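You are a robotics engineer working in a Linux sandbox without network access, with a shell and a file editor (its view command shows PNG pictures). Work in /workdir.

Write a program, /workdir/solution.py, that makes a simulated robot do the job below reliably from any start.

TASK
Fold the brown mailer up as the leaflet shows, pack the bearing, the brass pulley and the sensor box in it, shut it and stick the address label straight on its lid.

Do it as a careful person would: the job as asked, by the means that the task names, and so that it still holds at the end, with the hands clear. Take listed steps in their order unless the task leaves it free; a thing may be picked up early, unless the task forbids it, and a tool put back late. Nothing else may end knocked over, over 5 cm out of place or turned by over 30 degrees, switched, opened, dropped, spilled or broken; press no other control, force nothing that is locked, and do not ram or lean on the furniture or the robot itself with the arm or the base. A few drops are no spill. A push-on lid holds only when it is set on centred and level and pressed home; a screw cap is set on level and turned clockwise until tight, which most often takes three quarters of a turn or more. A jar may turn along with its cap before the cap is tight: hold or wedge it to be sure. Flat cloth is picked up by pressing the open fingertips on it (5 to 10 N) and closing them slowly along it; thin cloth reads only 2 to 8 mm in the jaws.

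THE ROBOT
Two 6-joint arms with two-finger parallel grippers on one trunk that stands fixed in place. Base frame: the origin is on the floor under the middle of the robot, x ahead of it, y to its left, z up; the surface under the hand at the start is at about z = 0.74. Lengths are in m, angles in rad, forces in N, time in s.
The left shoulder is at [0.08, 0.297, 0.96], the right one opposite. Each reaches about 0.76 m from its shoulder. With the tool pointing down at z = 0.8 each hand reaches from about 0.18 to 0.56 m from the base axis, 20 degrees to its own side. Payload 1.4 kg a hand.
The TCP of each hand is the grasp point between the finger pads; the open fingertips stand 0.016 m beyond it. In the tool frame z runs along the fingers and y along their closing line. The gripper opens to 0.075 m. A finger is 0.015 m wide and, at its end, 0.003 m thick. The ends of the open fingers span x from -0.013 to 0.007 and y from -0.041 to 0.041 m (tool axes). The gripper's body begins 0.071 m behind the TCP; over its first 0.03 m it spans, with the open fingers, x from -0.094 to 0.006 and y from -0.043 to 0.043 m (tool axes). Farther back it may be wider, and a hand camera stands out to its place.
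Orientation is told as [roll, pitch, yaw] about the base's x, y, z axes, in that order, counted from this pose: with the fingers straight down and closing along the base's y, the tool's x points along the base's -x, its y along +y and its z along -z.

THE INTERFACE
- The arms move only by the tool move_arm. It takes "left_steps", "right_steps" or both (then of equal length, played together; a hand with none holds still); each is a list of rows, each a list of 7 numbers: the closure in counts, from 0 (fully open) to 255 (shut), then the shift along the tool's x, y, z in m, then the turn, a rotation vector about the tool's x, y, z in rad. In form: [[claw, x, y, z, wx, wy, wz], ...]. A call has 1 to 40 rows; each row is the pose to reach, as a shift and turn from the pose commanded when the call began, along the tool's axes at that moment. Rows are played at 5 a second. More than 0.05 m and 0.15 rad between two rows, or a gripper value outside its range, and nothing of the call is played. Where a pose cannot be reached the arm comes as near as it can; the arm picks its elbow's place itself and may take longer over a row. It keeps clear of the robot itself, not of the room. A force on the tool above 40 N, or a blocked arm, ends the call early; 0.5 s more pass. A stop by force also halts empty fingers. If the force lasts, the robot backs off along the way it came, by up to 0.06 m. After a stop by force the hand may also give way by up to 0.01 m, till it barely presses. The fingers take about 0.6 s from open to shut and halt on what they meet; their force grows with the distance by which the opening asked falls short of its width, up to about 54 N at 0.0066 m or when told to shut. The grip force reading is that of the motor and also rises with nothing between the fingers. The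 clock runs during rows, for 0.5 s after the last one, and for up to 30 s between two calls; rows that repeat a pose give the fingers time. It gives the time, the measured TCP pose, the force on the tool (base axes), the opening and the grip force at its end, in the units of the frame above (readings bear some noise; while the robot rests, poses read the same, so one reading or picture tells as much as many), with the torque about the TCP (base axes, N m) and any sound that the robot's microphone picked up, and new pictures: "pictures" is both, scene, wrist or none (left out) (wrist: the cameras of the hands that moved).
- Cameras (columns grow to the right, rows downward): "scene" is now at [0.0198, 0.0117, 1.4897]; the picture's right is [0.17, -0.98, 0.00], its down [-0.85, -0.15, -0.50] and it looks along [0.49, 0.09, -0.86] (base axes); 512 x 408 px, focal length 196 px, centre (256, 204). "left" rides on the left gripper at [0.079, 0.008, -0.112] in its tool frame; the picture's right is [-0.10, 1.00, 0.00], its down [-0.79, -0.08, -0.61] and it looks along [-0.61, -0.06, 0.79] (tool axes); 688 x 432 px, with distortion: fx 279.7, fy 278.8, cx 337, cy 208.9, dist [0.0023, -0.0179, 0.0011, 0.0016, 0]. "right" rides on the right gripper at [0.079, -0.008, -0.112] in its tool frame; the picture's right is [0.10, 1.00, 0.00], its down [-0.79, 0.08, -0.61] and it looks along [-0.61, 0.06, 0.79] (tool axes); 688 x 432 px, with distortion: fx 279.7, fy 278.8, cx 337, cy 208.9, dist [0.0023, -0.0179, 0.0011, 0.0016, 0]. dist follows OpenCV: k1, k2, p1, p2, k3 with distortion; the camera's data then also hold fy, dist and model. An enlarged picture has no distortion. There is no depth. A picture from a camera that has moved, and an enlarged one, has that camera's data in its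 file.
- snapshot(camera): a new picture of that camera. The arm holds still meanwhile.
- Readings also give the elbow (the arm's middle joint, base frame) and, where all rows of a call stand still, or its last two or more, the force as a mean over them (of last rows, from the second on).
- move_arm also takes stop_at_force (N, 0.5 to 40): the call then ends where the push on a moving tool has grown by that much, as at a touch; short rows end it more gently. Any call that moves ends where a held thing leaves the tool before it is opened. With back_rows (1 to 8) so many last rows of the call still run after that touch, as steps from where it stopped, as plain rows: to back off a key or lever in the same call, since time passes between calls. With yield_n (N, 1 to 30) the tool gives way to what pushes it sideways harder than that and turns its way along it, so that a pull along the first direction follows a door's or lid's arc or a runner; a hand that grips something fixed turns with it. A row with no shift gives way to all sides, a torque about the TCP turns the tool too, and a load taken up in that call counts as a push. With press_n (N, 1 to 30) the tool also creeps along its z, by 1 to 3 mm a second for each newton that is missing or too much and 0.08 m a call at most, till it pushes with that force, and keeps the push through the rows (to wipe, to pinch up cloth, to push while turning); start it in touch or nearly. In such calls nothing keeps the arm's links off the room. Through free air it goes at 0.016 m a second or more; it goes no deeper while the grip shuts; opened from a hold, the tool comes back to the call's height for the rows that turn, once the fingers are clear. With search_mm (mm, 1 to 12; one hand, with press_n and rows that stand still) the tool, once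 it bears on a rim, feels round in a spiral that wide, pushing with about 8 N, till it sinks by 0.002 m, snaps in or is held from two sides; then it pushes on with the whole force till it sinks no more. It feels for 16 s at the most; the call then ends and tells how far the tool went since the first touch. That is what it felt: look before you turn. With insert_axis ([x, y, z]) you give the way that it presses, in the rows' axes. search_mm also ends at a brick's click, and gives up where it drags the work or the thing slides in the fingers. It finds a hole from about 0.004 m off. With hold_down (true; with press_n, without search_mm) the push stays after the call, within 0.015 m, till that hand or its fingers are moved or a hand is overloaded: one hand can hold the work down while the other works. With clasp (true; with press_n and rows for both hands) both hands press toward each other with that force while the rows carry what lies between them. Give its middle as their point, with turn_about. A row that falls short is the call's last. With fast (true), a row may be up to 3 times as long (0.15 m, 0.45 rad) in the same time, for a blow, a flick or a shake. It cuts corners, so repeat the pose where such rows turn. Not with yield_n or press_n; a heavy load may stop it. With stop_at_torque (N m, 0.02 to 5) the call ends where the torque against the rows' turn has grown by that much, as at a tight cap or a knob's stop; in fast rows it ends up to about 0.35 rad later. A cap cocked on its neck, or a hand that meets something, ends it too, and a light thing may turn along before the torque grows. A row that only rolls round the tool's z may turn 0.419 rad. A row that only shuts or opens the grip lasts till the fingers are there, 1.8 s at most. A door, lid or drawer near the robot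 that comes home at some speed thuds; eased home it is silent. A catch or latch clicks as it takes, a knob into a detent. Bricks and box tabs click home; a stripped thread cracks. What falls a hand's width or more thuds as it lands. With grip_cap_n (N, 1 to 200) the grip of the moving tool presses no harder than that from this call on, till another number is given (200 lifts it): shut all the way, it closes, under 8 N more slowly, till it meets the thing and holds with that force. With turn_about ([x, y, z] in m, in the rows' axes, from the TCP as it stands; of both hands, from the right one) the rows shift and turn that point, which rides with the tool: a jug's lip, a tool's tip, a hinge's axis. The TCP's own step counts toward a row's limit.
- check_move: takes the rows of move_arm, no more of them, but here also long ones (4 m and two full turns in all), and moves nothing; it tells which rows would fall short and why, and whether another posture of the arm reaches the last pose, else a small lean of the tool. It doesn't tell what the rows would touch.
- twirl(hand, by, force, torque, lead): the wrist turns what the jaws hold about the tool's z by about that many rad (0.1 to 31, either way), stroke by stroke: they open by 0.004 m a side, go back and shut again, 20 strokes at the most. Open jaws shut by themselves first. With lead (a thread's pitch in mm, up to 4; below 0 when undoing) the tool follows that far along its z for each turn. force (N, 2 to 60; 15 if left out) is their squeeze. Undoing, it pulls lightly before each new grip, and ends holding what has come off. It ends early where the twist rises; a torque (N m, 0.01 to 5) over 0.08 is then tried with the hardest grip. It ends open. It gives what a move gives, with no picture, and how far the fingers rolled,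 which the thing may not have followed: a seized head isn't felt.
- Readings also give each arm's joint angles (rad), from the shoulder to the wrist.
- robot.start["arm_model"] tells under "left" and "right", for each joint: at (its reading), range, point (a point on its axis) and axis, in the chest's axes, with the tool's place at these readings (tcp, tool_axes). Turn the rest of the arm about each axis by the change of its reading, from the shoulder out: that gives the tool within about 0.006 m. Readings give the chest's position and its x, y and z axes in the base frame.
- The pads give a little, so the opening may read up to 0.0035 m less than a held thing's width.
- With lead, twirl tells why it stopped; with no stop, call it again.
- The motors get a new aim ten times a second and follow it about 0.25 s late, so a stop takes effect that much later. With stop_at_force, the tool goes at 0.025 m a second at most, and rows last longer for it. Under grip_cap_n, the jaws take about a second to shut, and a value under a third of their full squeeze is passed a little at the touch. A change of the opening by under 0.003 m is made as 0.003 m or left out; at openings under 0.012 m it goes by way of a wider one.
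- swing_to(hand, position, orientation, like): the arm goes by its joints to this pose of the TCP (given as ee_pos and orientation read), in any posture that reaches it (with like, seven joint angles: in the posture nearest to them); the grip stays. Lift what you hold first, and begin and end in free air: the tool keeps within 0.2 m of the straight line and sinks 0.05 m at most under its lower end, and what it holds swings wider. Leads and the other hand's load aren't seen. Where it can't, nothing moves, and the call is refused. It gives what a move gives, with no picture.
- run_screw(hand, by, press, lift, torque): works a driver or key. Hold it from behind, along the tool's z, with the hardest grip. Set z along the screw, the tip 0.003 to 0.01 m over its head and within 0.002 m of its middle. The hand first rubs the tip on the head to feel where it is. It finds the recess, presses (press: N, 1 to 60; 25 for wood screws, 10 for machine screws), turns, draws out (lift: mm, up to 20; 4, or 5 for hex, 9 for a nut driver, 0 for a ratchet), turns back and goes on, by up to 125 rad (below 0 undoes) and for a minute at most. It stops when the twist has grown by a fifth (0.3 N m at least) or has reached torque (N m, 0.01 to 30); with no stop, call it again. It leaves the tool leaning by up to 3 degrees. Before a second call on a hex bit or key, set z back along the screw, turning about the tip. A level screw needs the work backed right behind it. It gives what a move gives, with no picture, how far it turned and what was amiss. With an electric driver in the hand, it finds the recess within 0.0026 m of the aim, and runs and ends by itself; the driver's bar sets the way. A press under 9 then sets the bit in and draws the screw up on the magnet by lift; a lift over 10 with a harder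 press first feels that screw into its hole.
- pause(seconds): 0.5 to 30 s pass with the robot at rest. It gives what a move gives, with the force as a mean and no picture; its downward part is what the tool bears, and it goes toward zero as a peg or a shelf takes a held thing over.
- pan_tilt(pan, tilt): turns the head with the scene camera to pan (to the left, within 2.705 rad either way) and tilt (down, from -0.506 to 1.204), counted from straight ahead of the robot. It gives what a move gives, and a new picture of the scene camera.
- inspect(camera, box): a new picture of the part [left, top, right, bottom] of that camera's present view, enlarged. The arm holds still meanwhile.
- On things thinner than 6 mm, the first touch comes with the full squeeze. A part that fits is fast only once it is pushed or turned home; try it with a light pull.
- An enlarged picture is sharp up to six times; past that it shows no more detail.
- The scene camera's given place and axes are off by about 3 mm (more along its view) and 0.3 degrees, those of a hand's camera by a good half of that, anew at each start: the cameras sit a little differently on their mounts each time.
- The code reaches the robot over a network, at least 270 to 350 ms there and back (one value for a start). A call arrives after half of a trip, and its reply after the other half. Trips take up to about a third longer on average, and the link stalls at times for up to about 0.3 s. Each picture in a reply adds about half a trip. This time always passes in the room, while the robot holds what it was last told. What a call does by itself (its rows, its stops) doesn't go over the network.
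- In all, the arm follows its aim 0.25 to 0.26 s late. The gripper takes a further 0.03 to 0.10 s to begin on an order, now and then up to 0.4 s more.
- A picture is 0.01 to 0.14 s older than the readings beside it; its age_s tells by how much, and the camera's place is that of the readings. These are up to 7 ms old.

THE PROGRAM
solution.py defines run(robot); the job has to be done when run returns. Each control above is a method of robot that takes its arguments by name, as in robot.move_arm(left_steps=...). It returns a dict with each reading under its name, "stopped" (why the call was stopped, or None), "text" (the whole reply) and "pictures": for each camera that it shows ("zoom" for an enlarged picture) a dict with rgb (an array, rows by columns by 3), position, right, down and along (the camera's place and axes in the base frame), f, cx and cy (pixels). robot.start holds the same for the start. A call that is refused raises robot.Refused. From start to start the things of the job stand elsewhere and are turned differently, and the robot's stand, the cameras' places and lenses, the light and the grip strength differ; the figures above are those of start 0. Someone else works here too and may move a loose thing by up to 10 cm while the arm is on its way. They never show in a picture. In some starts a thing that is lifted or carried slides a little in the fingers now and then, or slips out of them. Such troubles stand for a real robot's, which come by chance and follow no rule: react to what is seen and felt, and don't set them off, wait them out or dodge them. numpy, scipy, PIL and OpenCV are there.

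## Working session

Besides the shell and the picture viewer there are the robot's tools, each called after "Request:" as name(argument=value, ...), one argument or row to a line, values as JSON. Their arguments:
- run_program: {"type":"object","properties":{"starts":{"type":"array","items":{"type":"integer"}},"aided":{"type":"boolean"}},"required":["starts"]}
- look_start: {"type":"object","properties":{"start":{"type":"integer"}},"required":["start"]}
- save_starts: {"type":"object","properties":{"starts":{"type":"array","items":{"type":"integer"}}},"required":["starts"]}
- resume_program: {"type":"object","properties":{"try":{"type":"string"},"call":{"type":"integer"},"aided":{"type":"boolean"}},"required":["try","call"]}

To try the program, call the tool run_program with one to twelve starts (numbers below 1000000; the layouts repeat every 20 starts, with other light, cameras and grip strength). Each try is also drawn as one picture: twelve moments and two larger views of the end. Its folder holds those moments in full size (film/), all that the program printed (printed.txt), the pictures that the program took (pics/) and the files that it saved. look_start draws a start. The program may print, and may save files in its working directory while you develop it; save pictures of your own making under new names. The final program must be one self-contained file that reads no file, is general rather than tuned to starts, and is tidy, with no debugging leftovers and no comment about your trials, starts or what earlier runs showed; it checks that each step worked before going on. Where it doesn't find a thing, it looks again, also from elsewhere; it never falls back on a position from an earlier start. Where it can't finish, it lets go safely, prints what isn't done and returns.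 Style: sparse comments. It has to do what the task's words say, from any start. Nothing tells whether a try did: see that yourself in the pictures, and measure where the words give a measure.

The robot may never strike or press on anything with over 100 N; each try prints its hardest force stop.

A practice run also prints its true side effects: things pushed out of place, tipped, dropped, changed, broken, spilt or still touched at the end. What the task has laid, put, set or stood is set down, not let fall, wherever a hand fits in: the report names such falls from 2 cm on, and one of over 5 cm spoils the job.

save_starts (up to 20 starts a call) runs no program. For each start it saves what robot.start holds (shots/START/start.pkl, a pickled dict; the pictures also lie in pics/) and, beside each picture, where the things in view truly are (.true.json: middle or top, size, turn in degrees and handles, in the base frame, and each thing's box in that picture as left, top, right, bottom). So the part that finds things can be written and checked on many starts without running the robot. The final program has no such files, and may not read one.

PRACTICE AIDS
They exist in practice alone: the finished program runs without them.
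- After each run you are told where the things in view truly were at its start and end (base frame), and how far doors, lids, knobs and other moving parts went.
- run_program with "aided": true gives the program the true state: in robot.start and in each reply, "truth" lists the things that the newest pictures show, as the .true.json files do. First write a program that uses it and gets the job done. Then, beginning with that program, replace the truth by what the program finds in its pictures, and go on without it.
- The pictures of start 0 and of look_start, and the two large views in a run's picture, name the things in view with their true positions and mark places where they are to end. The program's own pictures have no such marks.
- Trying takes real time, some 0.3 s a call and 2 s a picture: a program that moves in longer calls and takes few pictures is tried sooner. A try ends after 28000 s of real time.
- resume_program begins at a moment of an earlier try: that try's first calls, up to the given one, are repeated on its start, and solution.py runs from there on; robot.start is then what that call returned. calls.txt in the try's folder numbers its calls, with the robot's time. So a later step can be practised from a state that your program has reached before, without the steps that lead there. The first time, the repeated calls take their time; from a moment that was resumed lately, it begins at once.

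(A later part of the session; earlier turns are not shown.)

View /tmp/m.png

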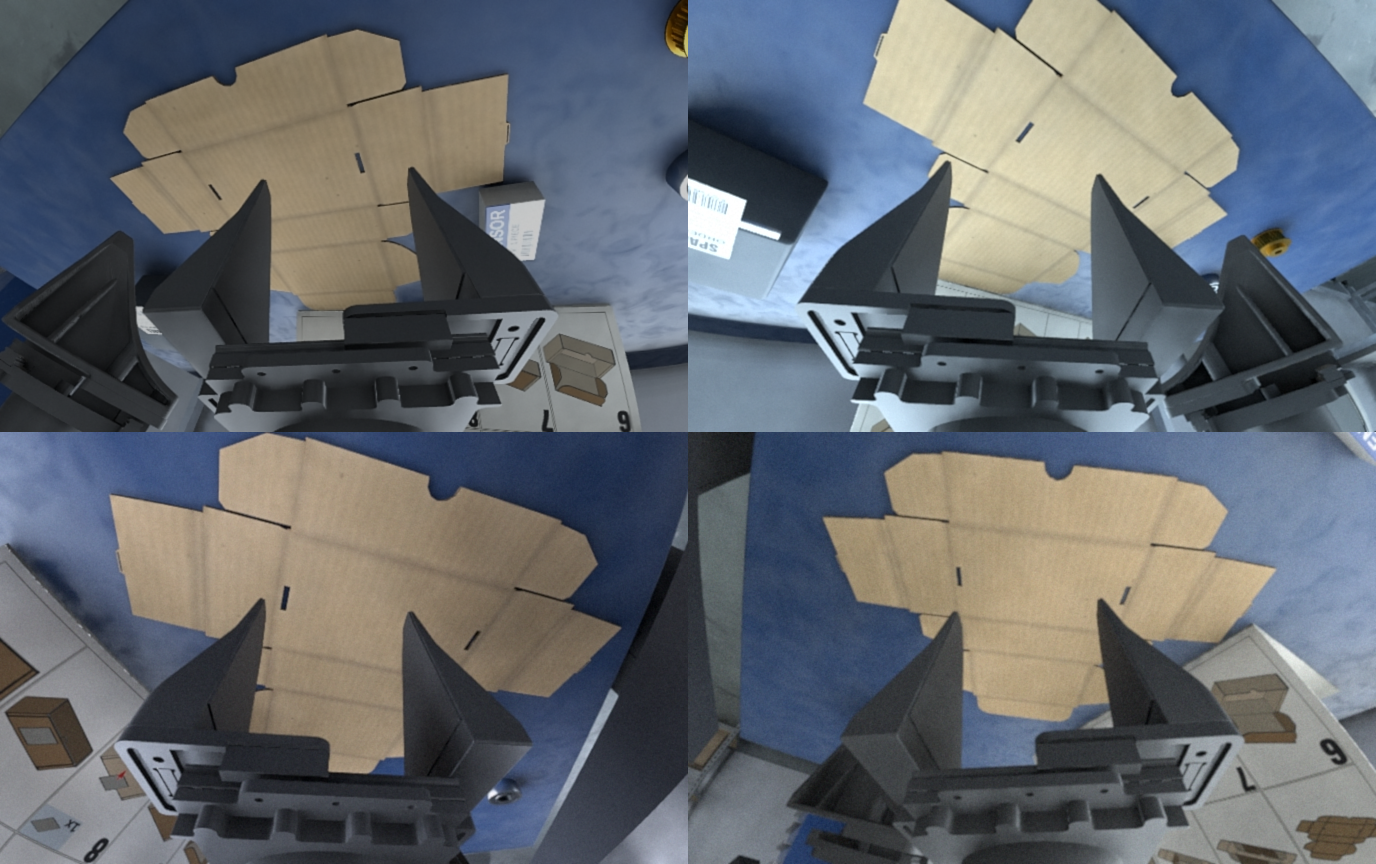

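```bash
cd /workdir; ls; ls src dev runs; wc -l src/*; cat src/a_core.py
```

```text
dev
pics
runs
shots
solution.py
src
start0
dev:
an1.py
an2.py
base.py
cal.pkl
mont.py
mot.py
tools.py
vis0.py

runs:
002_start1
003_start0
004_start0
005_start0
006_start0
007_start0
008_start0
009_start0
010_start14
011_start14
012_start14
013_start0
013_start13
013_start14
014_start1
014_start15
014_start21
015_start14
015_start17
015_start19
016_start4
016_start6
017_start4
018_start1
019_start4
020_start4

src:
a_core.py
b_see.py
e1.py
e2.py
e3.py
e4.py
x_dbg.py
  224 src/a_core.py
  166 src/b_see.py
   96 src/e1.py
   86 src/e2.py
  102 src/e3.py
   88 src/e4.py
   40 src/x_dbg.py
  802 total
import cv2
import numpy as np
from scipy.optimize import least_squares
from scipy.spatial.transform import Rotation

X, Y, Z = np.eye(3)
MM = 0.001
DEG = np.pi / 180
TABLE = 0.74
HANDS = ('left', 'right')
SIDE = {'left': 1, 'right': -1}
OTHER = {'left': 'right', 'right': 'left'}


class Failed(Exception):
    pass


# ---------------------------------------------------------------- geometry

DOWN = np.diag([-1.0, 1.0, -1.0])


def rot(v):
    return Rotation.from_rotvec(v).as_matrix()


def rotvec(R):
    return Rotation.from_matrix(R).as_rotvec()


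def unit(v):
    return np.asarray(v, float) / np.linalg.norm(v)


def wrap(a, period=2 * np.pi):
    return (a + period / 2) % period - period / 2


def heading(a):
    return np.array([np.cos(a), np.sin(a), 0.0])


def tool(yaw=0.0, lean=None, by=0.0):
    """Fingers down and turned by yaw, then the hand's body leant toward `lean`."""
    R = rot(Z * yaw) @ DOWN
    return R if lean is None else rot(np.cross(Z, unit(lean)) * by) @ R


# ---------------------------------------------------------------- arm model

TIP = 0.016
OPEN = 0.075
WRIST = np.array([-0.044, 0.0, -0.1663 - TIP])
UPPER, FORE, CRANK, HAND = 0.264, 0.2522, 0.2402, 0.074
LIMITS = np.array([[-2.58, 3.02], [-1.536, 2.059], [0.035, 3.054],
                   [-1.536, 1.536], [-1.536, 1.536], [-2.059, 2.059]])
STIFFNESS = np.array([70.0, 75.0, 65.0, 10.0, 10.0, 10.0])


def shoulder(h):
    return np.array([0.06, 0.3 * SIDE[h], 0.96])


def forward(h, q):
    """Fingertip place, tool axes, and each joint's point and axis."""
    f = heading(-SIDE[h] * q[0])
    n = np.array([-f[1], f[0], 0.0])

    def link(a):
        return np.sin(a) * f + np.cos(a) * Z

    pitch = q[1] + q[2] + q[3]
    s = shoulder(h) + 0.02 * f
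    e = s + UPPER * link(q[1])
    w = e + FORE * link(q[1] + q[2] - CRANK)
    p = w + HAND * link(pitch)
    z = np.cos(q[4]) * link(pitch) + np.sin(q[4]) * n
    a = link(pitch - np.pi / 2)
    x = -np.cos(q[5]) * a - np.sin(q[5]) * np.cross(z, a)
    R = np.column_stack([x, np.cross(z, x), z])
    return p - R @ WRIST, R, np.array([shoulder(h), s, e, w, p, p]), np.array([-SIDE[h] * Z, n, n, n, a, z])


def inverse(h, p, R):
    """Joint angles and their least margin to a limit (negative: out of reach)."""
    w = p + R @ WRIST - shoulder(h)
    az = np.arctan2(w[1], w[0])
    f = heading(az)
    z = R[:, 2]
    pitch = np.arctan2(z @ f, z[2]) % (2 * np.pi)
    e = np.sin(pitch) * Z - np.cos(pitch) * f
    a = w @ f - 0.02 - HAND * np.sin(pitch), w[2] - HAND * np.cos(pitch)
    d = np.hypot(*a)
    bend = np.arccos(np.clip((d * d - UPPER ** 2 - FORE ** 2) / (2 * UPPER * FORE), -1, 1))
    lift = np.arctan2(*a) - np.arctan2(FORE * np.sin(bend), UPPER + FORE * np.cos(bend))
    q = np.array([-SIDE[h] * az, lift, bend + CRANK, pitch - lift - bend - CRANK,
                  np.arcsin(np.clip(z[1] * f[0] - z[0] * f[1], -1, 1)),
                  np.arctan2(R[:, 1] @ e, -R[:, 0] @ e)])
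    return q, min((q - LIMITS[:, 0]).min(), (LIMITS[:, 1] - q).min(), 8 * (UPPER + FORE - d))


class Aim:
    """Where the point between the fingertips is to be, with the opening and the push to exert."""

    def __init__(self, p, R, gap, push=(0, 0, 0), twist=(0, 0, 0)):
        self.p, self.R, self.gap = np.array(p, float), R, gap
        self.push, self.twist = np.array(push, float), np.array(twist, float)

    def but(self, shift=0.0, **new):
        a = Aim(**{**vars(self), **new})
        a.p = a.p + shift
        return a

    def toward(self, b, t):
        def mix(u, v):
            return u + (v - u) * t
        return Aim(mix(self.p, b.p), self.R @ rot(rotvec(self.R.T @ b.R) * t), mix(self.gap, b.gap),
                   mix(self.push, b.push), mix(self.twist, b.twist))


class Arms:
    """Moves the soft arms in true coordinates, allowing for joint errors and joint springs."""

    def __init__(self, robot):
        self.robot = robot
        self.reply = robot.start
        self.offset = {h: np.zeros(6) for h in HANDS}
        self.trim = {h: np.zeros(6) for h in HANDS}
        self.sent, self.aim = {}, {}
        for h in HANDS:
            self.resync(h, self.gap(h))

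    def read(self, h):
        R = Rotation.from_euler('xyz', self.reply[h + '_orientation']).as_matrix() @ DOWN
        return np.array(self.reply[h + '_ee_pos']) + TIP * R[:, 2], R

    def joints(self, h):
        return inverse(h, *self.read(h))[0]

    def pose(self, h):
        return forward(h, self.joints(h) + self.offset[h])[:2]

    def gap(self, h):
        return self.reply[h + '_finger_gap']

    def force(self, h):
        return np.array(self.reply[h + '_ft_force'])

    def resync(self, h, gap):
        self.sent[h] = self.read(h)
        self.aim[h] = Aim(*self.pose(h), gap)
        self.trim[h] = np.zeros(6)

    def command(self, h, a):
        q = inverse(h, a.p, a.R)[0]
        _, _, points, axes = forward(h, q)
        load = np.cross(axes, a.p - points) @ a.push + axes @ a.twist
        q = q - self.offset[h] + self.trim[h] + load / STIFFNESS
        p, R = forward(h, np.clip(q, LIMITS[:, 0] + 0.01, LIMITS[:, 1] - 0.01))[:2]
        return p, R

    def swing(self, h, a):
        self.trim[h] = np.zeros(6)
        p, R = self.command(h, a)
        self.reply = self.robot.swing_to(hand=h, position=(p - TIP * R[:, 2]).tolist(),
                                         orientation=Rotation.from_matrix(R @ DOWN).as_euler('xyz').tolist())
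        self.sent[h], self.aim[h] = (p, R), a.but(gap=self.aim[h].gap)

    def rows(self, h, way, step, turn):
        out, a, was = [], self.aim[h], self.sent[h]
        for b in way:
            now = self.command(h, b)
            n = max(np.linalg.norm(b.p - a.p) / step, np.linalg.norm(now[0] - was[0]) / 0.04,
                    np.linalg.norm(rotvec(was[1].T @ now[1])) / turn, np.linalg.norm(b.push - a.push) / 5)
            n = max(1, int(np.ceil(n - 1e-6)))
            for k in range(1, n + 1):
                c = a.toward(b, k / n)
                now = self.command(h, c)
                spin = rotvec(was[1].T @ now[1])
                far = np.linalg.norm(now[0] - was[0]) + TIP * np.linalg.norm(spin)
                m = int(max(far / 0.048, np.linalg.norm(spin) / 0.145)) + 1
                out += [(c, was[0] + (now[0] - was[0]) * j / m, was[1] @ rot(spin * j / m)) for j in range(1, m + 1)]
                was = now
            a = b
        return out

    def go(self, ways, step=0.035, turn=0.135, pictures='none', **options):
        """Plays a list of aims for each hand given; tells whether all of it was reached."""
        rows = {h: self.rows(h, way, step, turn) for h, way in ways.items()}
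        n = max(map(len, rows.values()))
        for r in rows.values():
            r += r[-1:] * (n - len(r))
        for i in range(0, n, 40):
            steps = {}
            for h, r in rows.items():
                p, R = self.sent[h]
                steps[h + '_steps'] = [
                    [int(round(255 * np.clip(1 - a.gap / OPEN, 0, 1)))]
                    + (R.T @ (q - TIP * Q[:, 2] - p) + TIP * Z).tolist() + rotvec(R.T @ Q).tolist()
                    for a, q, Q in r[i:i + 40]]
            self.reply = self.robot.move_arm(pictures=pictures if i + 40 >= n else 'none', **steps, **options)
            short = [line for line in self.reply['text'].split('\n') if 'short by' in line]
            for h, r in rows.items():
                a, q, Q = r[i:i + 40][-1]
                self.aim[h], self.sent[h] = a, (q, Q)
                if self.reply['stopped'] or any(line.startswith(h) for line in short):
                    self.resync(h, a.gap)
            if short or self.reply['stopped']:
                print('!!', self.reply['stopped'], [l[:5] + l[56:220] for l in short])  #DBG
                return False
        return True

    def settle(self, *hands, within=1.2 * MM, tries=2, **options):
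        """Trims away the lag that friction leaves in free air."""
        for _ in range(tries):
            off = [h for h in hands if np.linalg.norm(self.pose(h)[0] - self.aim[h].p) > within]
            if not off:
                return
            for h in off:
                a = self.aim[h]
                lag = inverse(h, a.p, a.R)[0] - self.offset[h] - self.joints(h)
                self.trim[h] = np.clip(self.trim[h] + lag, -0.025, 0.025)
            self.go({h: [self.aim[h]] for h in off}, **options)
```

```bash
cd /workdir; cat src/b_see.py; cat src/x_dbg.py; cat src/e1.py; cat src/e2.py
```

```text
# ---------------------------------------------------------------- cameras

class View:
    """A picture and the camera that took it."""

    def __init__(self, picture):
        self.rgb = np.asarray(picture['rgb'])
        self.at = np.array(picture['position'], float)
        self.R = Rotation.from_matrix(np.column_stack([picture[k] for k in ('right', 'down', 'along')])).as_matrix()
        self.f = np.array([picture['f'], picture.get('fy') or picture['f']])
        self.c = np.array([picture['cx'], picture['cy']]) - 0.5
        self.dist = picture.get('dist')
        self.size = np.array(self.rgb.shape[1::-1])
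        im = cv2.GaussianBlur(self.rgb.astype(np.float32), (0, 0), 0.7)
        self.brown = np.clip(8 * (im[..., 0] - im[..., 2]) / (im[..., 0] + im[..., 2] + 40), -1, 1)

    def pixel(self, P, at=None, R=None):
        v = (P - (self.at if at is None else at)) @ (self.R if R is None else R)
        z = np.maximum(v[..., 2], 1e-3)
        x, y = v[..., 0] / z, v[..., 1] / z
        if self.dist is not None:
            k1, k2, p1, p2, k3 = self.dist
            r = np.minimum(x * x + y * y, 2.6)
            g = 1 + r * (k1 + r * (k2 + r * k3))
            x, y = x * g + 2 * p1 * x * y + p2 * (r + 2 * x * x), y * g + p1 * (r + 2 * y * y) + 2 * p2 * x * y
        return np.stack([x, y], -1) * self.f + self.c

    def inside(self, q, margin=0):
        return ((q > margin) & (q < self.size - 1 - margin)).all(-1)


def sample(image, q):
    m = np.clip(q, -1e4, 1e4).astype(np.float32).reshape(len(q), -1, 2)
    return cv2.remap(image, m, None, cv2.INTER_LINEAR).reshape(q.shape[:-1] + image.shape[2:])


def edge_pixels(view, P, T, N, at=None, R=None):
    """Edge points in the picture, with the picture's outward normal at each."""
    q = view.pixel(P, at, R)
    t = view.pixel(P + T * MM, at, R) - q
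    n = np.stack([t[:, 1], -t[:, 0]], 1) / (np.linalg.norm(t, axis=1)[:, None] + 1e-9)
    return q, n * np.sign((n * (view.pixel(P + N * MM, at, R) - q)).sum(1))[:, None]


def seek_edges(view, q, n, reach):
    """Where card gives way to background along each normal."""
    d = np.arange(-reach - 2, reach + 2.01, 0.5)
    s = sample(view.brown, q[:, None] + n[:, None] * d[None, :, None])
    sharp = np.maximum(s[:, 2:-6] - s[:, 6:-2], 0)
    k = (s[:, :-8] - s[:, 8:] + sharp).argmax(1)
    i, d = np.arange(len(k)), d[4:-4]
    found = (s[i, k] > 0.15) & (s[i, k + 8] < -0.15) & view.inside(q, reach + 3)
    w = sharp ** 2 * (abs(d[None] - d[k][:, None]) <= 2)
    return q + n * ((w * d).sum(1) / (w.sum(1) + 1e-9))[:, None], found


def robust_step(f, x, prior, scale):
    r = f(x)
    J = np.stack([(f(x + e * 1e-5) - r) / 1e-5 for e in np.eye(len(x))], 1)
    w = 1 / (1 + (r / scale) ** 2)
    H = J.T @ (J * w[:, None]) + np.diag(prior)
    return x - np.linalg.solve(H, J.T @ (w * r)), r, H


# ---------------------------------------------------------------- the blank

CARD = 2.6 * MM
HALF_OUTLINE = [(0, -95), (7.5, -98.5), (11.5, -105.7), (86, -105.7), (86, -103.6), (107.5, -102.3), (133.3, -87.5),
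                (133.3, -59.5), (129.5, -55.2), (130, -53.7), (143, -53.7), (143, -49.5), (200.5, -46.2),
                (200.5, -11), (200.5, 11), (200.5, 46.2), (143, 49.3), (143, 53.5), (130, 53.5), (129.5, 55.2),
                (133.3, 59.5), (133.3, 87.5), (107.5, 102), (86, 103.3), (80.5, 107.5), (92.8, 112.9),
                (100.8, 119.5), (110.5, 131.5), (122, 150.9), (122, 183), (79, 199), (78.3, 205.3), (73, 206.5),
                (73, 231), (71.2, 239.5), (65.7, 247.4), (58, 251.7), (50, 253.2), (0, 253.2)]
OUTLINE = np.array(HALF_OUTLINE + [(-u, v) for u, v in HALF_OUTLINE[-2:0:-1]]) * MM


class Box:
    """The mailer's place: u runs to its right, v toward its lid, from the middle of its base."""

    def __init__(self, centre, yaw):
        self.centre, self.yaw = np.array([centre[0], centre[1], TABLE]), yaw
        self.R = rot(Z * yaw)
        self.u, self.v = self.R[:, 0], self.R[:, 1]

    def at(self, u, v, z=0.0):
        return self.centre + self.R @ np.array([u, v, z]) * MM


def flat_edges(box, step=0.006):
    P, T = [], []
    for a, b in zip(OUTLINE, np.roll(OUTLINE, -1, 0)):
        length = np.linalg.norm(b - a)
        if length > 0.009 and not (abs(a[0]) > 0.2 and max(abs(a[1]), abs(b[1])) < 0.012):
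            n = max(1, int(length / step))
            t = (b - a) / length
            P += [[*(a + t * (0.003 + (length - 0.006) * (k + 0.5) / n)), 0.0024] for k in range(n)]
            T += [[*t, 0]] * n
    T = np.array(T) @ box.R.T
    return box.centre + np.array(P) @ box.R.T, T, np.cross(T, Z)


def place_camera(view, box, span=7):
    """The camera's true place, from the outline of the flat blank."""
    P, T, N = flat_edges(box)

    def match(R):
        q, n = edge_pixels(view, P, T, N, R=R)
        return (sample(view.brown, q - 5 * n) - sample(view.brown, q + 5 * n)).sum()

    turns = np.arange(-span, span + 0.1)
    R = max((view.R @ rot(np.array([a, b, c]) * DEG) for a in turns for b in turns for c in (-3, 0, 3)), key=match)
    x = np.zeros(6)
    for reach in (12, 10, 8, 6, 4, 3, 3):
        q, n = edge_pixels(view, P, T, N, view.at + x[:3], rot(x[3:]) @ R)
        seen, ok = seek_edges(view, q, n, reach)
        if ok.sum() < 25:
            return None

        def miss(x):
            return ((view.pixel(P[ok], view.at + x[:3], rot(x[3:]) @ R) - seen[ok]) * n[ok]).sum(1)

        for _ in range(3):
            x, r, H = robust_step(miss, x, [1e3] * 3 + [10] * 3, reach / 5)
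    if np.median(abs(r)) > 0.45:
        return None
    return view.at + x[:3], rot(x[3:]) @ R, np.linalg.inv(H)


class Calibration:
    """Fits one arm's joint errors and its camera's seat to the places found for that camera."""

    def __init__(self, h):
        self.h, self.shots, self.x = h, [], np.zeros(12)

    def camera(self, q, place, axes, x):
        p, R = forward(self.h, q + x[:6])[:2]
        return p + R @ (place + x[6:9]), R @ rot(x[9:]) @ axes

    def mount(self, arms, view):
        p, R = arms.read(self.h)
        return arms.joints(self.h), R.T @ (view.at - p), R.T @ view.R

    def correct(self, arms, view):
        view.at, view.R = self.camera(*self.mount(arms, view), self.x)
        return view

    def add(self, arms, view, box):
        mount = self.mount(arms, view)
        fit = place_camera(self.correct(arms, view), box, 3 if self.shots else 7)
        if fit is None:
            return False
        spread = fit[2] * 0.1 + np.diag([0.001 ** 2] * 3 + [0.0035 ** 2] * 3)
        self.shots.append((mount, fit[0], fit[1], np.linalg.cholesky(np.linalg.inv(spread)).T))

        def miss(x):
            out = [x / ([0.05] * 6 + [0.0015] * 3 + [0.003] * 3)]
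            for m, at, R, weight in self.shots:
                p, Q = self.camera(*m, x)
                out.append(weight @ np.r_[p - at, rotvec(Q @ R.T)])
            return np.concatenate(out)

        self.x = least_squares(miss, self.x, loss='soft_l1', f_scale=2.0).x
        arms.offset[self.h] = self.x[:6].copy()
        return True


import sys, time, pickle
sys.stdout = open('log.txt', 'w', buffering=1)
np.set_printoptions(linewidth=200, suppress=True)
T0 = time.time()
TRUTH = {}


def show(A, h, tag=''):
    p, R = A.pose(h); a = A.aim[h]
    print('[%.0f/%.0f]' % (A.reply['time_s'], time.time() - T0), tag, h[0], np.round(p * 1000), 'err', np.round((p - a.p) * 1000, 1),
          'rot', np.round(rotvec(R @ a.R.T) / DEG, 1), 'F', np.round(A.force(h)), 'gap %.1f' % (A.gap(h) * 1000))


def angles(r):
    ab = lambda n: ''.join(w[0] for w in n.replace('brown mailer ', '').split()) if n != 'brown mailer lid' else 'lid'
    o = ' '.join('%s=%d' % (ab(t['name']), round(t['now'])) for t in r.get('truth', []) if 'now' in t)
    for t in r.get('truth', []):
        if t['name'] == 'brown mailer': o += ' | %s yaw %s tilt %s' % (t['centre'], t['yaw'], t['tilt'])
    if 'click' in r['text']: o += ' CLICK'
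    return o


def truepose(r):
    m = [t for t in r['truth'] if t['name'] == 'brown mailer'][0]
    a0 = m['yaw'] * DEG
    d = [wrap(np.arctan2(t['axis'][1], t['axis'][0]) - a0, np.pi / 2) for t in r['truth'] if 'axis' in t and abs(t['axis'][2]) < 0.05]
    d = [x for x in d if abs(x) < 0.03]
    return np.array(m['centre'][:2] + [0.74]), a0 + (np.mean(d) if d else 0)


def peek(A, P, half=50, tag=''):
    if 'sp' not in TRUTH: TRUTH['sp'] = A.robot.snapshot(camera='scene')['pictures']['scene']
    p = TRUTH['sp']; d = P - np.array(p['position']); z = d @ p['along']
    c = np.array([p['cx'] + p['f'] * (d @ p['right']) / z, p['cy'] + p['f'] * (d @ p['down']) / z])
    b = half * 408 / 512
    r = A.robot.inspect(camera='scene', box=[int(c[0] - half), int(c[1] - b), int(c[0] + half), int(c[1] + b)])
    print('   ', tag, angles(r))
    return r


PARK = {h: Aim([0.25, 0.5 * SIDE[h], 0.99], DOWN, OPEN) for h in HANDS}


def calibrate(A, box):
    cal = {h: Calibration(h) for h in HANDS}
    mid = box.at(0, 50)
    x = np.clip(mid[0], 0.33, 0.40); y = np.clip(mid[1], -0.08, 0.08)
    poses = [((0, .10, .10), -20), ((0, .13, .07), -70), ((-.03, .11, .12), -45)]
    for k, (d, yaw) in enumerate(poses):
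        A.go({h: [Aim(np.array([x + d[0], y + d[1] * SIDE[h], TABLE + d[2]]), tool(yaw * DEG * SIDE[h], Y * SIDE[h], 0.15 if k != 1 else 0), OPEN)] for h in HANDS}, step=0.045, pictures='wrist')
        for h in HANDS:
            ok = cal[h].add(A, View(A.reply['pictures'][h]), box)
            print(h, ok, np.round(cal[h].x[:6] / DEG, 2), np.round(cal[h].x[6:9] * 1000, 1))
    for h in HANDS:
        A.aim[h] = Aim(*A.pose(h), OPEN)
    return cal


def square(h, p, closing, R_lean=np.eye(3)):
    """Vertical tool closing along the given line, in the better of its two turns."""
    a = np.arctan2(closing[1], closing[0]) - np.pi / 2
    return max((R_lean @ tool(a + k * np.pi) for k in (0, 1)), key=lambda R: min(0.5, inverse(h, p, R)[1]) - 0.01 * abs(inverse(h, p, R)[0][5]))


def edge_roll(A, h, hinge, out, L, theta=0.0, roll=38 * DEG, press=18.0, squeeze=10, tag=''):
    reach = L * np.cos(theta) + CARD * np.sin(theta)
    b = OPEN - 5 * MM - reach
    B = hinge - out * b + Z * CARD
    ax = np.cross(out, Z)
    R = square(h, B, out)
    d = L * np.sin(theta)
    def aim(alpha, gap, span, push):
        Q = rot(ax * alpha)
        n = Q @ out
        F = -Z * push
        return Aim(B + n * span / 2, Q @ R, gap, F, np.cross(-n * span / 2, F) * (alpha > 0))
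    a0 = aim(-2 * DEG, OPEN, OPEN, 0)
    A.go({h: [a0.but(Z * 0.06), a0.but(Z * 0.008)]}); A.settle(h); show(A, h, 'over')
    A.go({h: [aim(-2 * DEG, OPEN, OPEN, 10)] * 2}); show(A, h, 'down')
    A.go({h: [aim(-2 * DEG, OPEN - 0.02, OPEN - 5 * MM, 8)] * 4}, grip_cap_n=squeeze); show(A, h, 'closed')
    way = []
    for alpha in np.linspace(0, roll, int(roll / 0.125) + 2)[1:]:
        th = np.linspace(0, 2.5, 500)
        e = np.array([b + L * np.cos(th), L * np.sin(th)])
        k = np.argmax(e[1] * np.cos(alpha) - e[0] * np.sin(alpha) >= d)
        span = e[0, k] * np.cos(alpha) + e[1, k] * np.sin(alpha)
        way.append(aim(alpha, span - 0.012, span, press))
    print('margin', min(inverse(h, *A.command(h, a))[1] for a in way)); A.go({h: way}, turn=0.145, grip_cap_n=squeeze); show(A, h, 'rolled, expect %d gap %d' % (th[k] / DEG, span * 1000))
    peek(A, hinge, tag=tag)
    last = aim(roll, A.gap(h) + 0.004, span, 0)
    A.go({h: [last.but(push=-Z * 5), last.but(Z * 0.01), last.but(Z * 0.05)]})
    return peek(A, hinge, tag='free')


def now(r, name):
    return [t['now'] for t in r['truth'] if t['name'] == 'brown mailer ' + name][0] * DEG


def run(robot):
    A = Arms(robot)
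    box = Box(*truepose(robot.start))
    robot.pan_tilt(pan=0, tilt=1.1)
    cal = calibrate(A, box)
    print(box.centre, box.yaw / DEG)
    w = 'left' if box.centre[1] > 0 else 'right'; o = OTHER[w]; s = SIDE[w]
    A.go({o: [Aim([0.3, -0.3 * s, 0.9], tool(0), OPEN)]})
    e = 35 * np.sign(box.u @ (shoulder(w) - box.centre))
    th = 0
    for k in range(3):
        hinge = box.at(e, -51.5); out = -box.v
        r = edge_roll(A, w, hinge, out, 54.2 * MM, th, roll=(25 if th < 0.05 else 38) * DEG)
        th = now(r, 'front wall'); box = Box(*truepose(r))
        if th > 0.25: break
    hinge = box.at(e, -51.5, 1.3); out = -box.v
    hp = box.at(-e * 1.5, 15, 2.6)
    lean = unit((shoulder(o) - hp) * [1, 1, 0])
    hold = Aim(hp, tool(np.arctan2(-lean[1], -lean[0]) + 0 * SIDE[o], lean + box.v * 0.5, 30 * DEG), 0.0)
    R = tool(np.arctan2(-out[1], -out[0]), out, 35 * DEG)
    R = square(w, hinge, out, rot(np.cross(Z, out) * 40 * DEG))
    def arc(th, r=0.042):
        th = th * DEG
        return Aim(hinge + r * (out * np.cos(th) + Z * np.sin(th)) + 0.004 * (out * np.sin(th) - Z * np.cos(th)), R, 0.0)
    st = Aim(hinge + out * 0.065 + Z * 0.005, R, 0.0)
    A.go({w: [A.aim[w].but(Z * 0.03), st.but(Z * 0.08), st]}, grip_cap_n=200)
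    A.go({o: [hold.but(Z * 0.06), hold, hold.but(push=-Z * 20)]})
    show(A, o, 'hold'); show(A, w, 'start')
    for top in (110, 140, 160, 180):
        ts = list(range(10 if top == 110 else 50, top + 1, 10))
        way = [arc(t).but(push=(-out * np.sin(t * DEG) + Z * np.cos(t * DEG)) * (5 if t < 175 else 15) * (k > 1)) for k, t in enumerate(ts)]
        A.go({w: way + way[-1:]}); show(A, w, 'top %d' % top); peek(A, hinge)
        A.go({w: [a.but(push=[0, 0, 0]) for a in way[::-2]] + [arc(45)]}); peek(A, hinge, tag='rest')
    A.go({h: [A.aim[h].but(Z * 0.08, push=[0, 0, 0])] for h in HANDS}); peek(A, hinge, tag='end')
    A.go({h: [PARK[h]] for h in HANDS})
    robot.pan_tilt(pan=2, tilt=-0.4)


PARK = {h: Aim([0.25, 0.5 * SIDE[h], 0.99], DOWN, OPEN) for h in HANDS}


def calibrate(A, box):
    cal = {h: Calibration(h) for h in HANDS}
    mid = box.at(0, 50)
    x = np.clip(mid[0], 0.33, 0.40); y = np.clip(mid[1], -0.08, 0.08)
    poses = [((0, .10, .10), -20), ((0, .13, .07), -70), ((-.03, .11, .12), -45)]
    for k, (d, yaw) in enumerate(poses):
        A.go({h: [Aim(np.array([x + d[0], y + d[1] * SIDE[h], TABLE + d[2]]), tool(yaw * DEG * SIDE[h], Y * SIDE[h], 0.15 if k != 1 else 0), OPEN)] for h in HANDS}, step=0.045, pictures='wrist')
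        for h in HANDS:
            ok = cal[h].add(A, View(A.reply['pictures'][h]), box)
            print(h, ok, np.round(cal[h].x[:6] / DEG, 2), np.round(cal[h].x[6:9] * 1000, 1))
    for h in HANDS:
        A.aim[h] = Aim(*A.pose(h), OPEN)
    return cal


def square(h, p, closing, R_lean=np.eye(3)):
    """Vertical tool closing along the given line, in the better of its two turns."""
    a = np.arctan2(closing[1], closing[0]) - np.pi / 2
    return max((R_lean @ tool(a + k * np.pi) for k in (0, 1)), key=lambda R: min(0.5, inverse(h, p, R)[1]) - 0.01 * abs(inverse(h, p, R)[0][5]))


def edge_roll(A, h, hinge, out, L, theta=0.0, roll=38 * DEG, press=18.0, squeeze=10, tag=''):
    reach = L * np.cos(theta) + CARD * np.sin(theta)
    b = OPEN - 5 * MM - reach
    B = hinge - out * b + Z * CARD
    ax = np.cross(out, Z)
    R = square(h, B, out)
    d = L * np.sin(theta)
    def aim(alpha, gap, span, push):
        Q = rot(ax * alpha)
        n = Q @ out
        F = -Z * push
        return Aim(B + n * span / 2, Q @ R, gap, F, np.cross(-n * span / 2, F) * (alpha > 0))
    a0 = aim(-2 * DEG, OPEN, OPEN, 0)
    A.go({h: [a0.but(Z * 0.06), a0.but(Z * 0.008)]}); A.settle(h); show(A, h, 'over')
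    A.go({h: [aim(-2 * DEG, OPEN, OPEN, 10)] * 2}); show(A, h, 'down')
    A.go({h: [aim(-2 * DEG, OPEN - 0.02, OPEN - 5 * MM, 8)] * 4}, grip_cap_n=squeeze); show(A, h, 'closed')
    way = []
    for alpha in np.linspace(0, roll, int(roll / 0.125) + 2)[1:]:
        th = np.linspace(0, 2.5, 500)
        e = np.array([b + L * np.cos(th), L * np.sin(th)])
        k = np.argmax(e[1] * np.cos(alpha) - e[0] * np.sin(alpha) >= d)
        span = e[0, k] * np.cos(alpha) + e[1, k] * np.sin(alpha)
        way.append(aim(alpha, span - 0.012, span, press))
    print('margin', min(inverse(h, *A.command(h, a))[1] for a in way)); A.go({h: way}, turn=0.145, grip_cap_n=squeeze); show(A, h, 'rolled, expect %d gap %d' % (th[k] / DEG, span * 1000))
    peek(A, hinge, tag=tag)
    last = aim(roll, A.gap(h) + 0.004, span, 0)
    A.go({h: [last.but(push=-Z * 5), last.but(Z * 0.01), last.but(Z * 0.05)]})
    return peek(A, hinge, tag='free')


def now(r, name):
    return [t['now'] for t in r['truth'] if t['name'] == 'brown mailer ' + name][0] * DEG


def run(robot):
    A = Arms(robot)
    import os; print(os.getcwd(), os.path.exists('/workdir/runs/016_start4/log.txt'))
    A.offset = {'left': np.array([0.57, -1.73, 1.73, -1.07, 2.04, -1.6]) * DEG, 'right': np.array([-0.37, -0.68, 0.63, 0.67, 0.17, 1.74]) * DEG}
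    for h in HANDS: A.resync(h, A.gap(h))
    box = Box(*truepose(robot.start))
    w = 'left'; o = OTHER[w]; s = SIDE[w]; e = -35
    hinge = box.at(e, -51.5, 1.3); out = -box.v
    hp = box.at(30, 14, 2.6)
    lean = unit((shoulder(o) - hp) * [1, 1, 0])
    hold = Aim(hp, tool(np.arctan2(-lean[1], -lean[0]) + 0 * SIDE[o], lean + box.v * 0.5, 25 * DEG), 0.0)
    R = tool(np.arctan2(-out[1], -out[0]), out, 35 * DEG)
    R = square(w, hinge, out, rot(np.cross(Z, out) * 45 * DEG))
    def arc(th, r=0.042):
        th = th * DEG
        return Aim(hinge + r * (out * np.cos(th) + Z * np.sin(th)) + 0.004 * (out * np.sin(th) - Z * np.cos(th)), R, 0.0)
    st = Aim(hinge + out * 0.065 + Z * 0.005, R, 0.0)
    A.go({w: [A.aim[w].but(Z * 0.03), st.but(Z * 0.08), st]}, grip_cap_n=200)
    A.go({o: [hold.but(Z * 0.06), hold, hold.but(push=-Z * 14)]})
    show(A, o, 'hold'); show(A, w, 'start')
    for top in (110, 140, 160, 180, 180):
        ts = list(range(10 if top == 110 else 50, top + 1, 10))
        way = [arc(t).but(push=(-out * np.sin(t * DEG) + Z * np.cos(t * DEG)) * (5 if t < 175 else 15) * (k > 1)) for k, t in enumerate(ts)]
        A.go({w: way + way[-1:]}); show(A, w, 'top %d' % top); peek(A, hinge)
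        A.go({w: [a.but(push=[0, 0, 0]) for a in way[::-2]] + [arc(45)]}); peek(A, hinge, tag='rest')
    A.go({h: [A.aim[h].but(Z * 0.08, push=[0, 0, 0])] for h in HANDS}); peek(A, hinge, tag='end')
```

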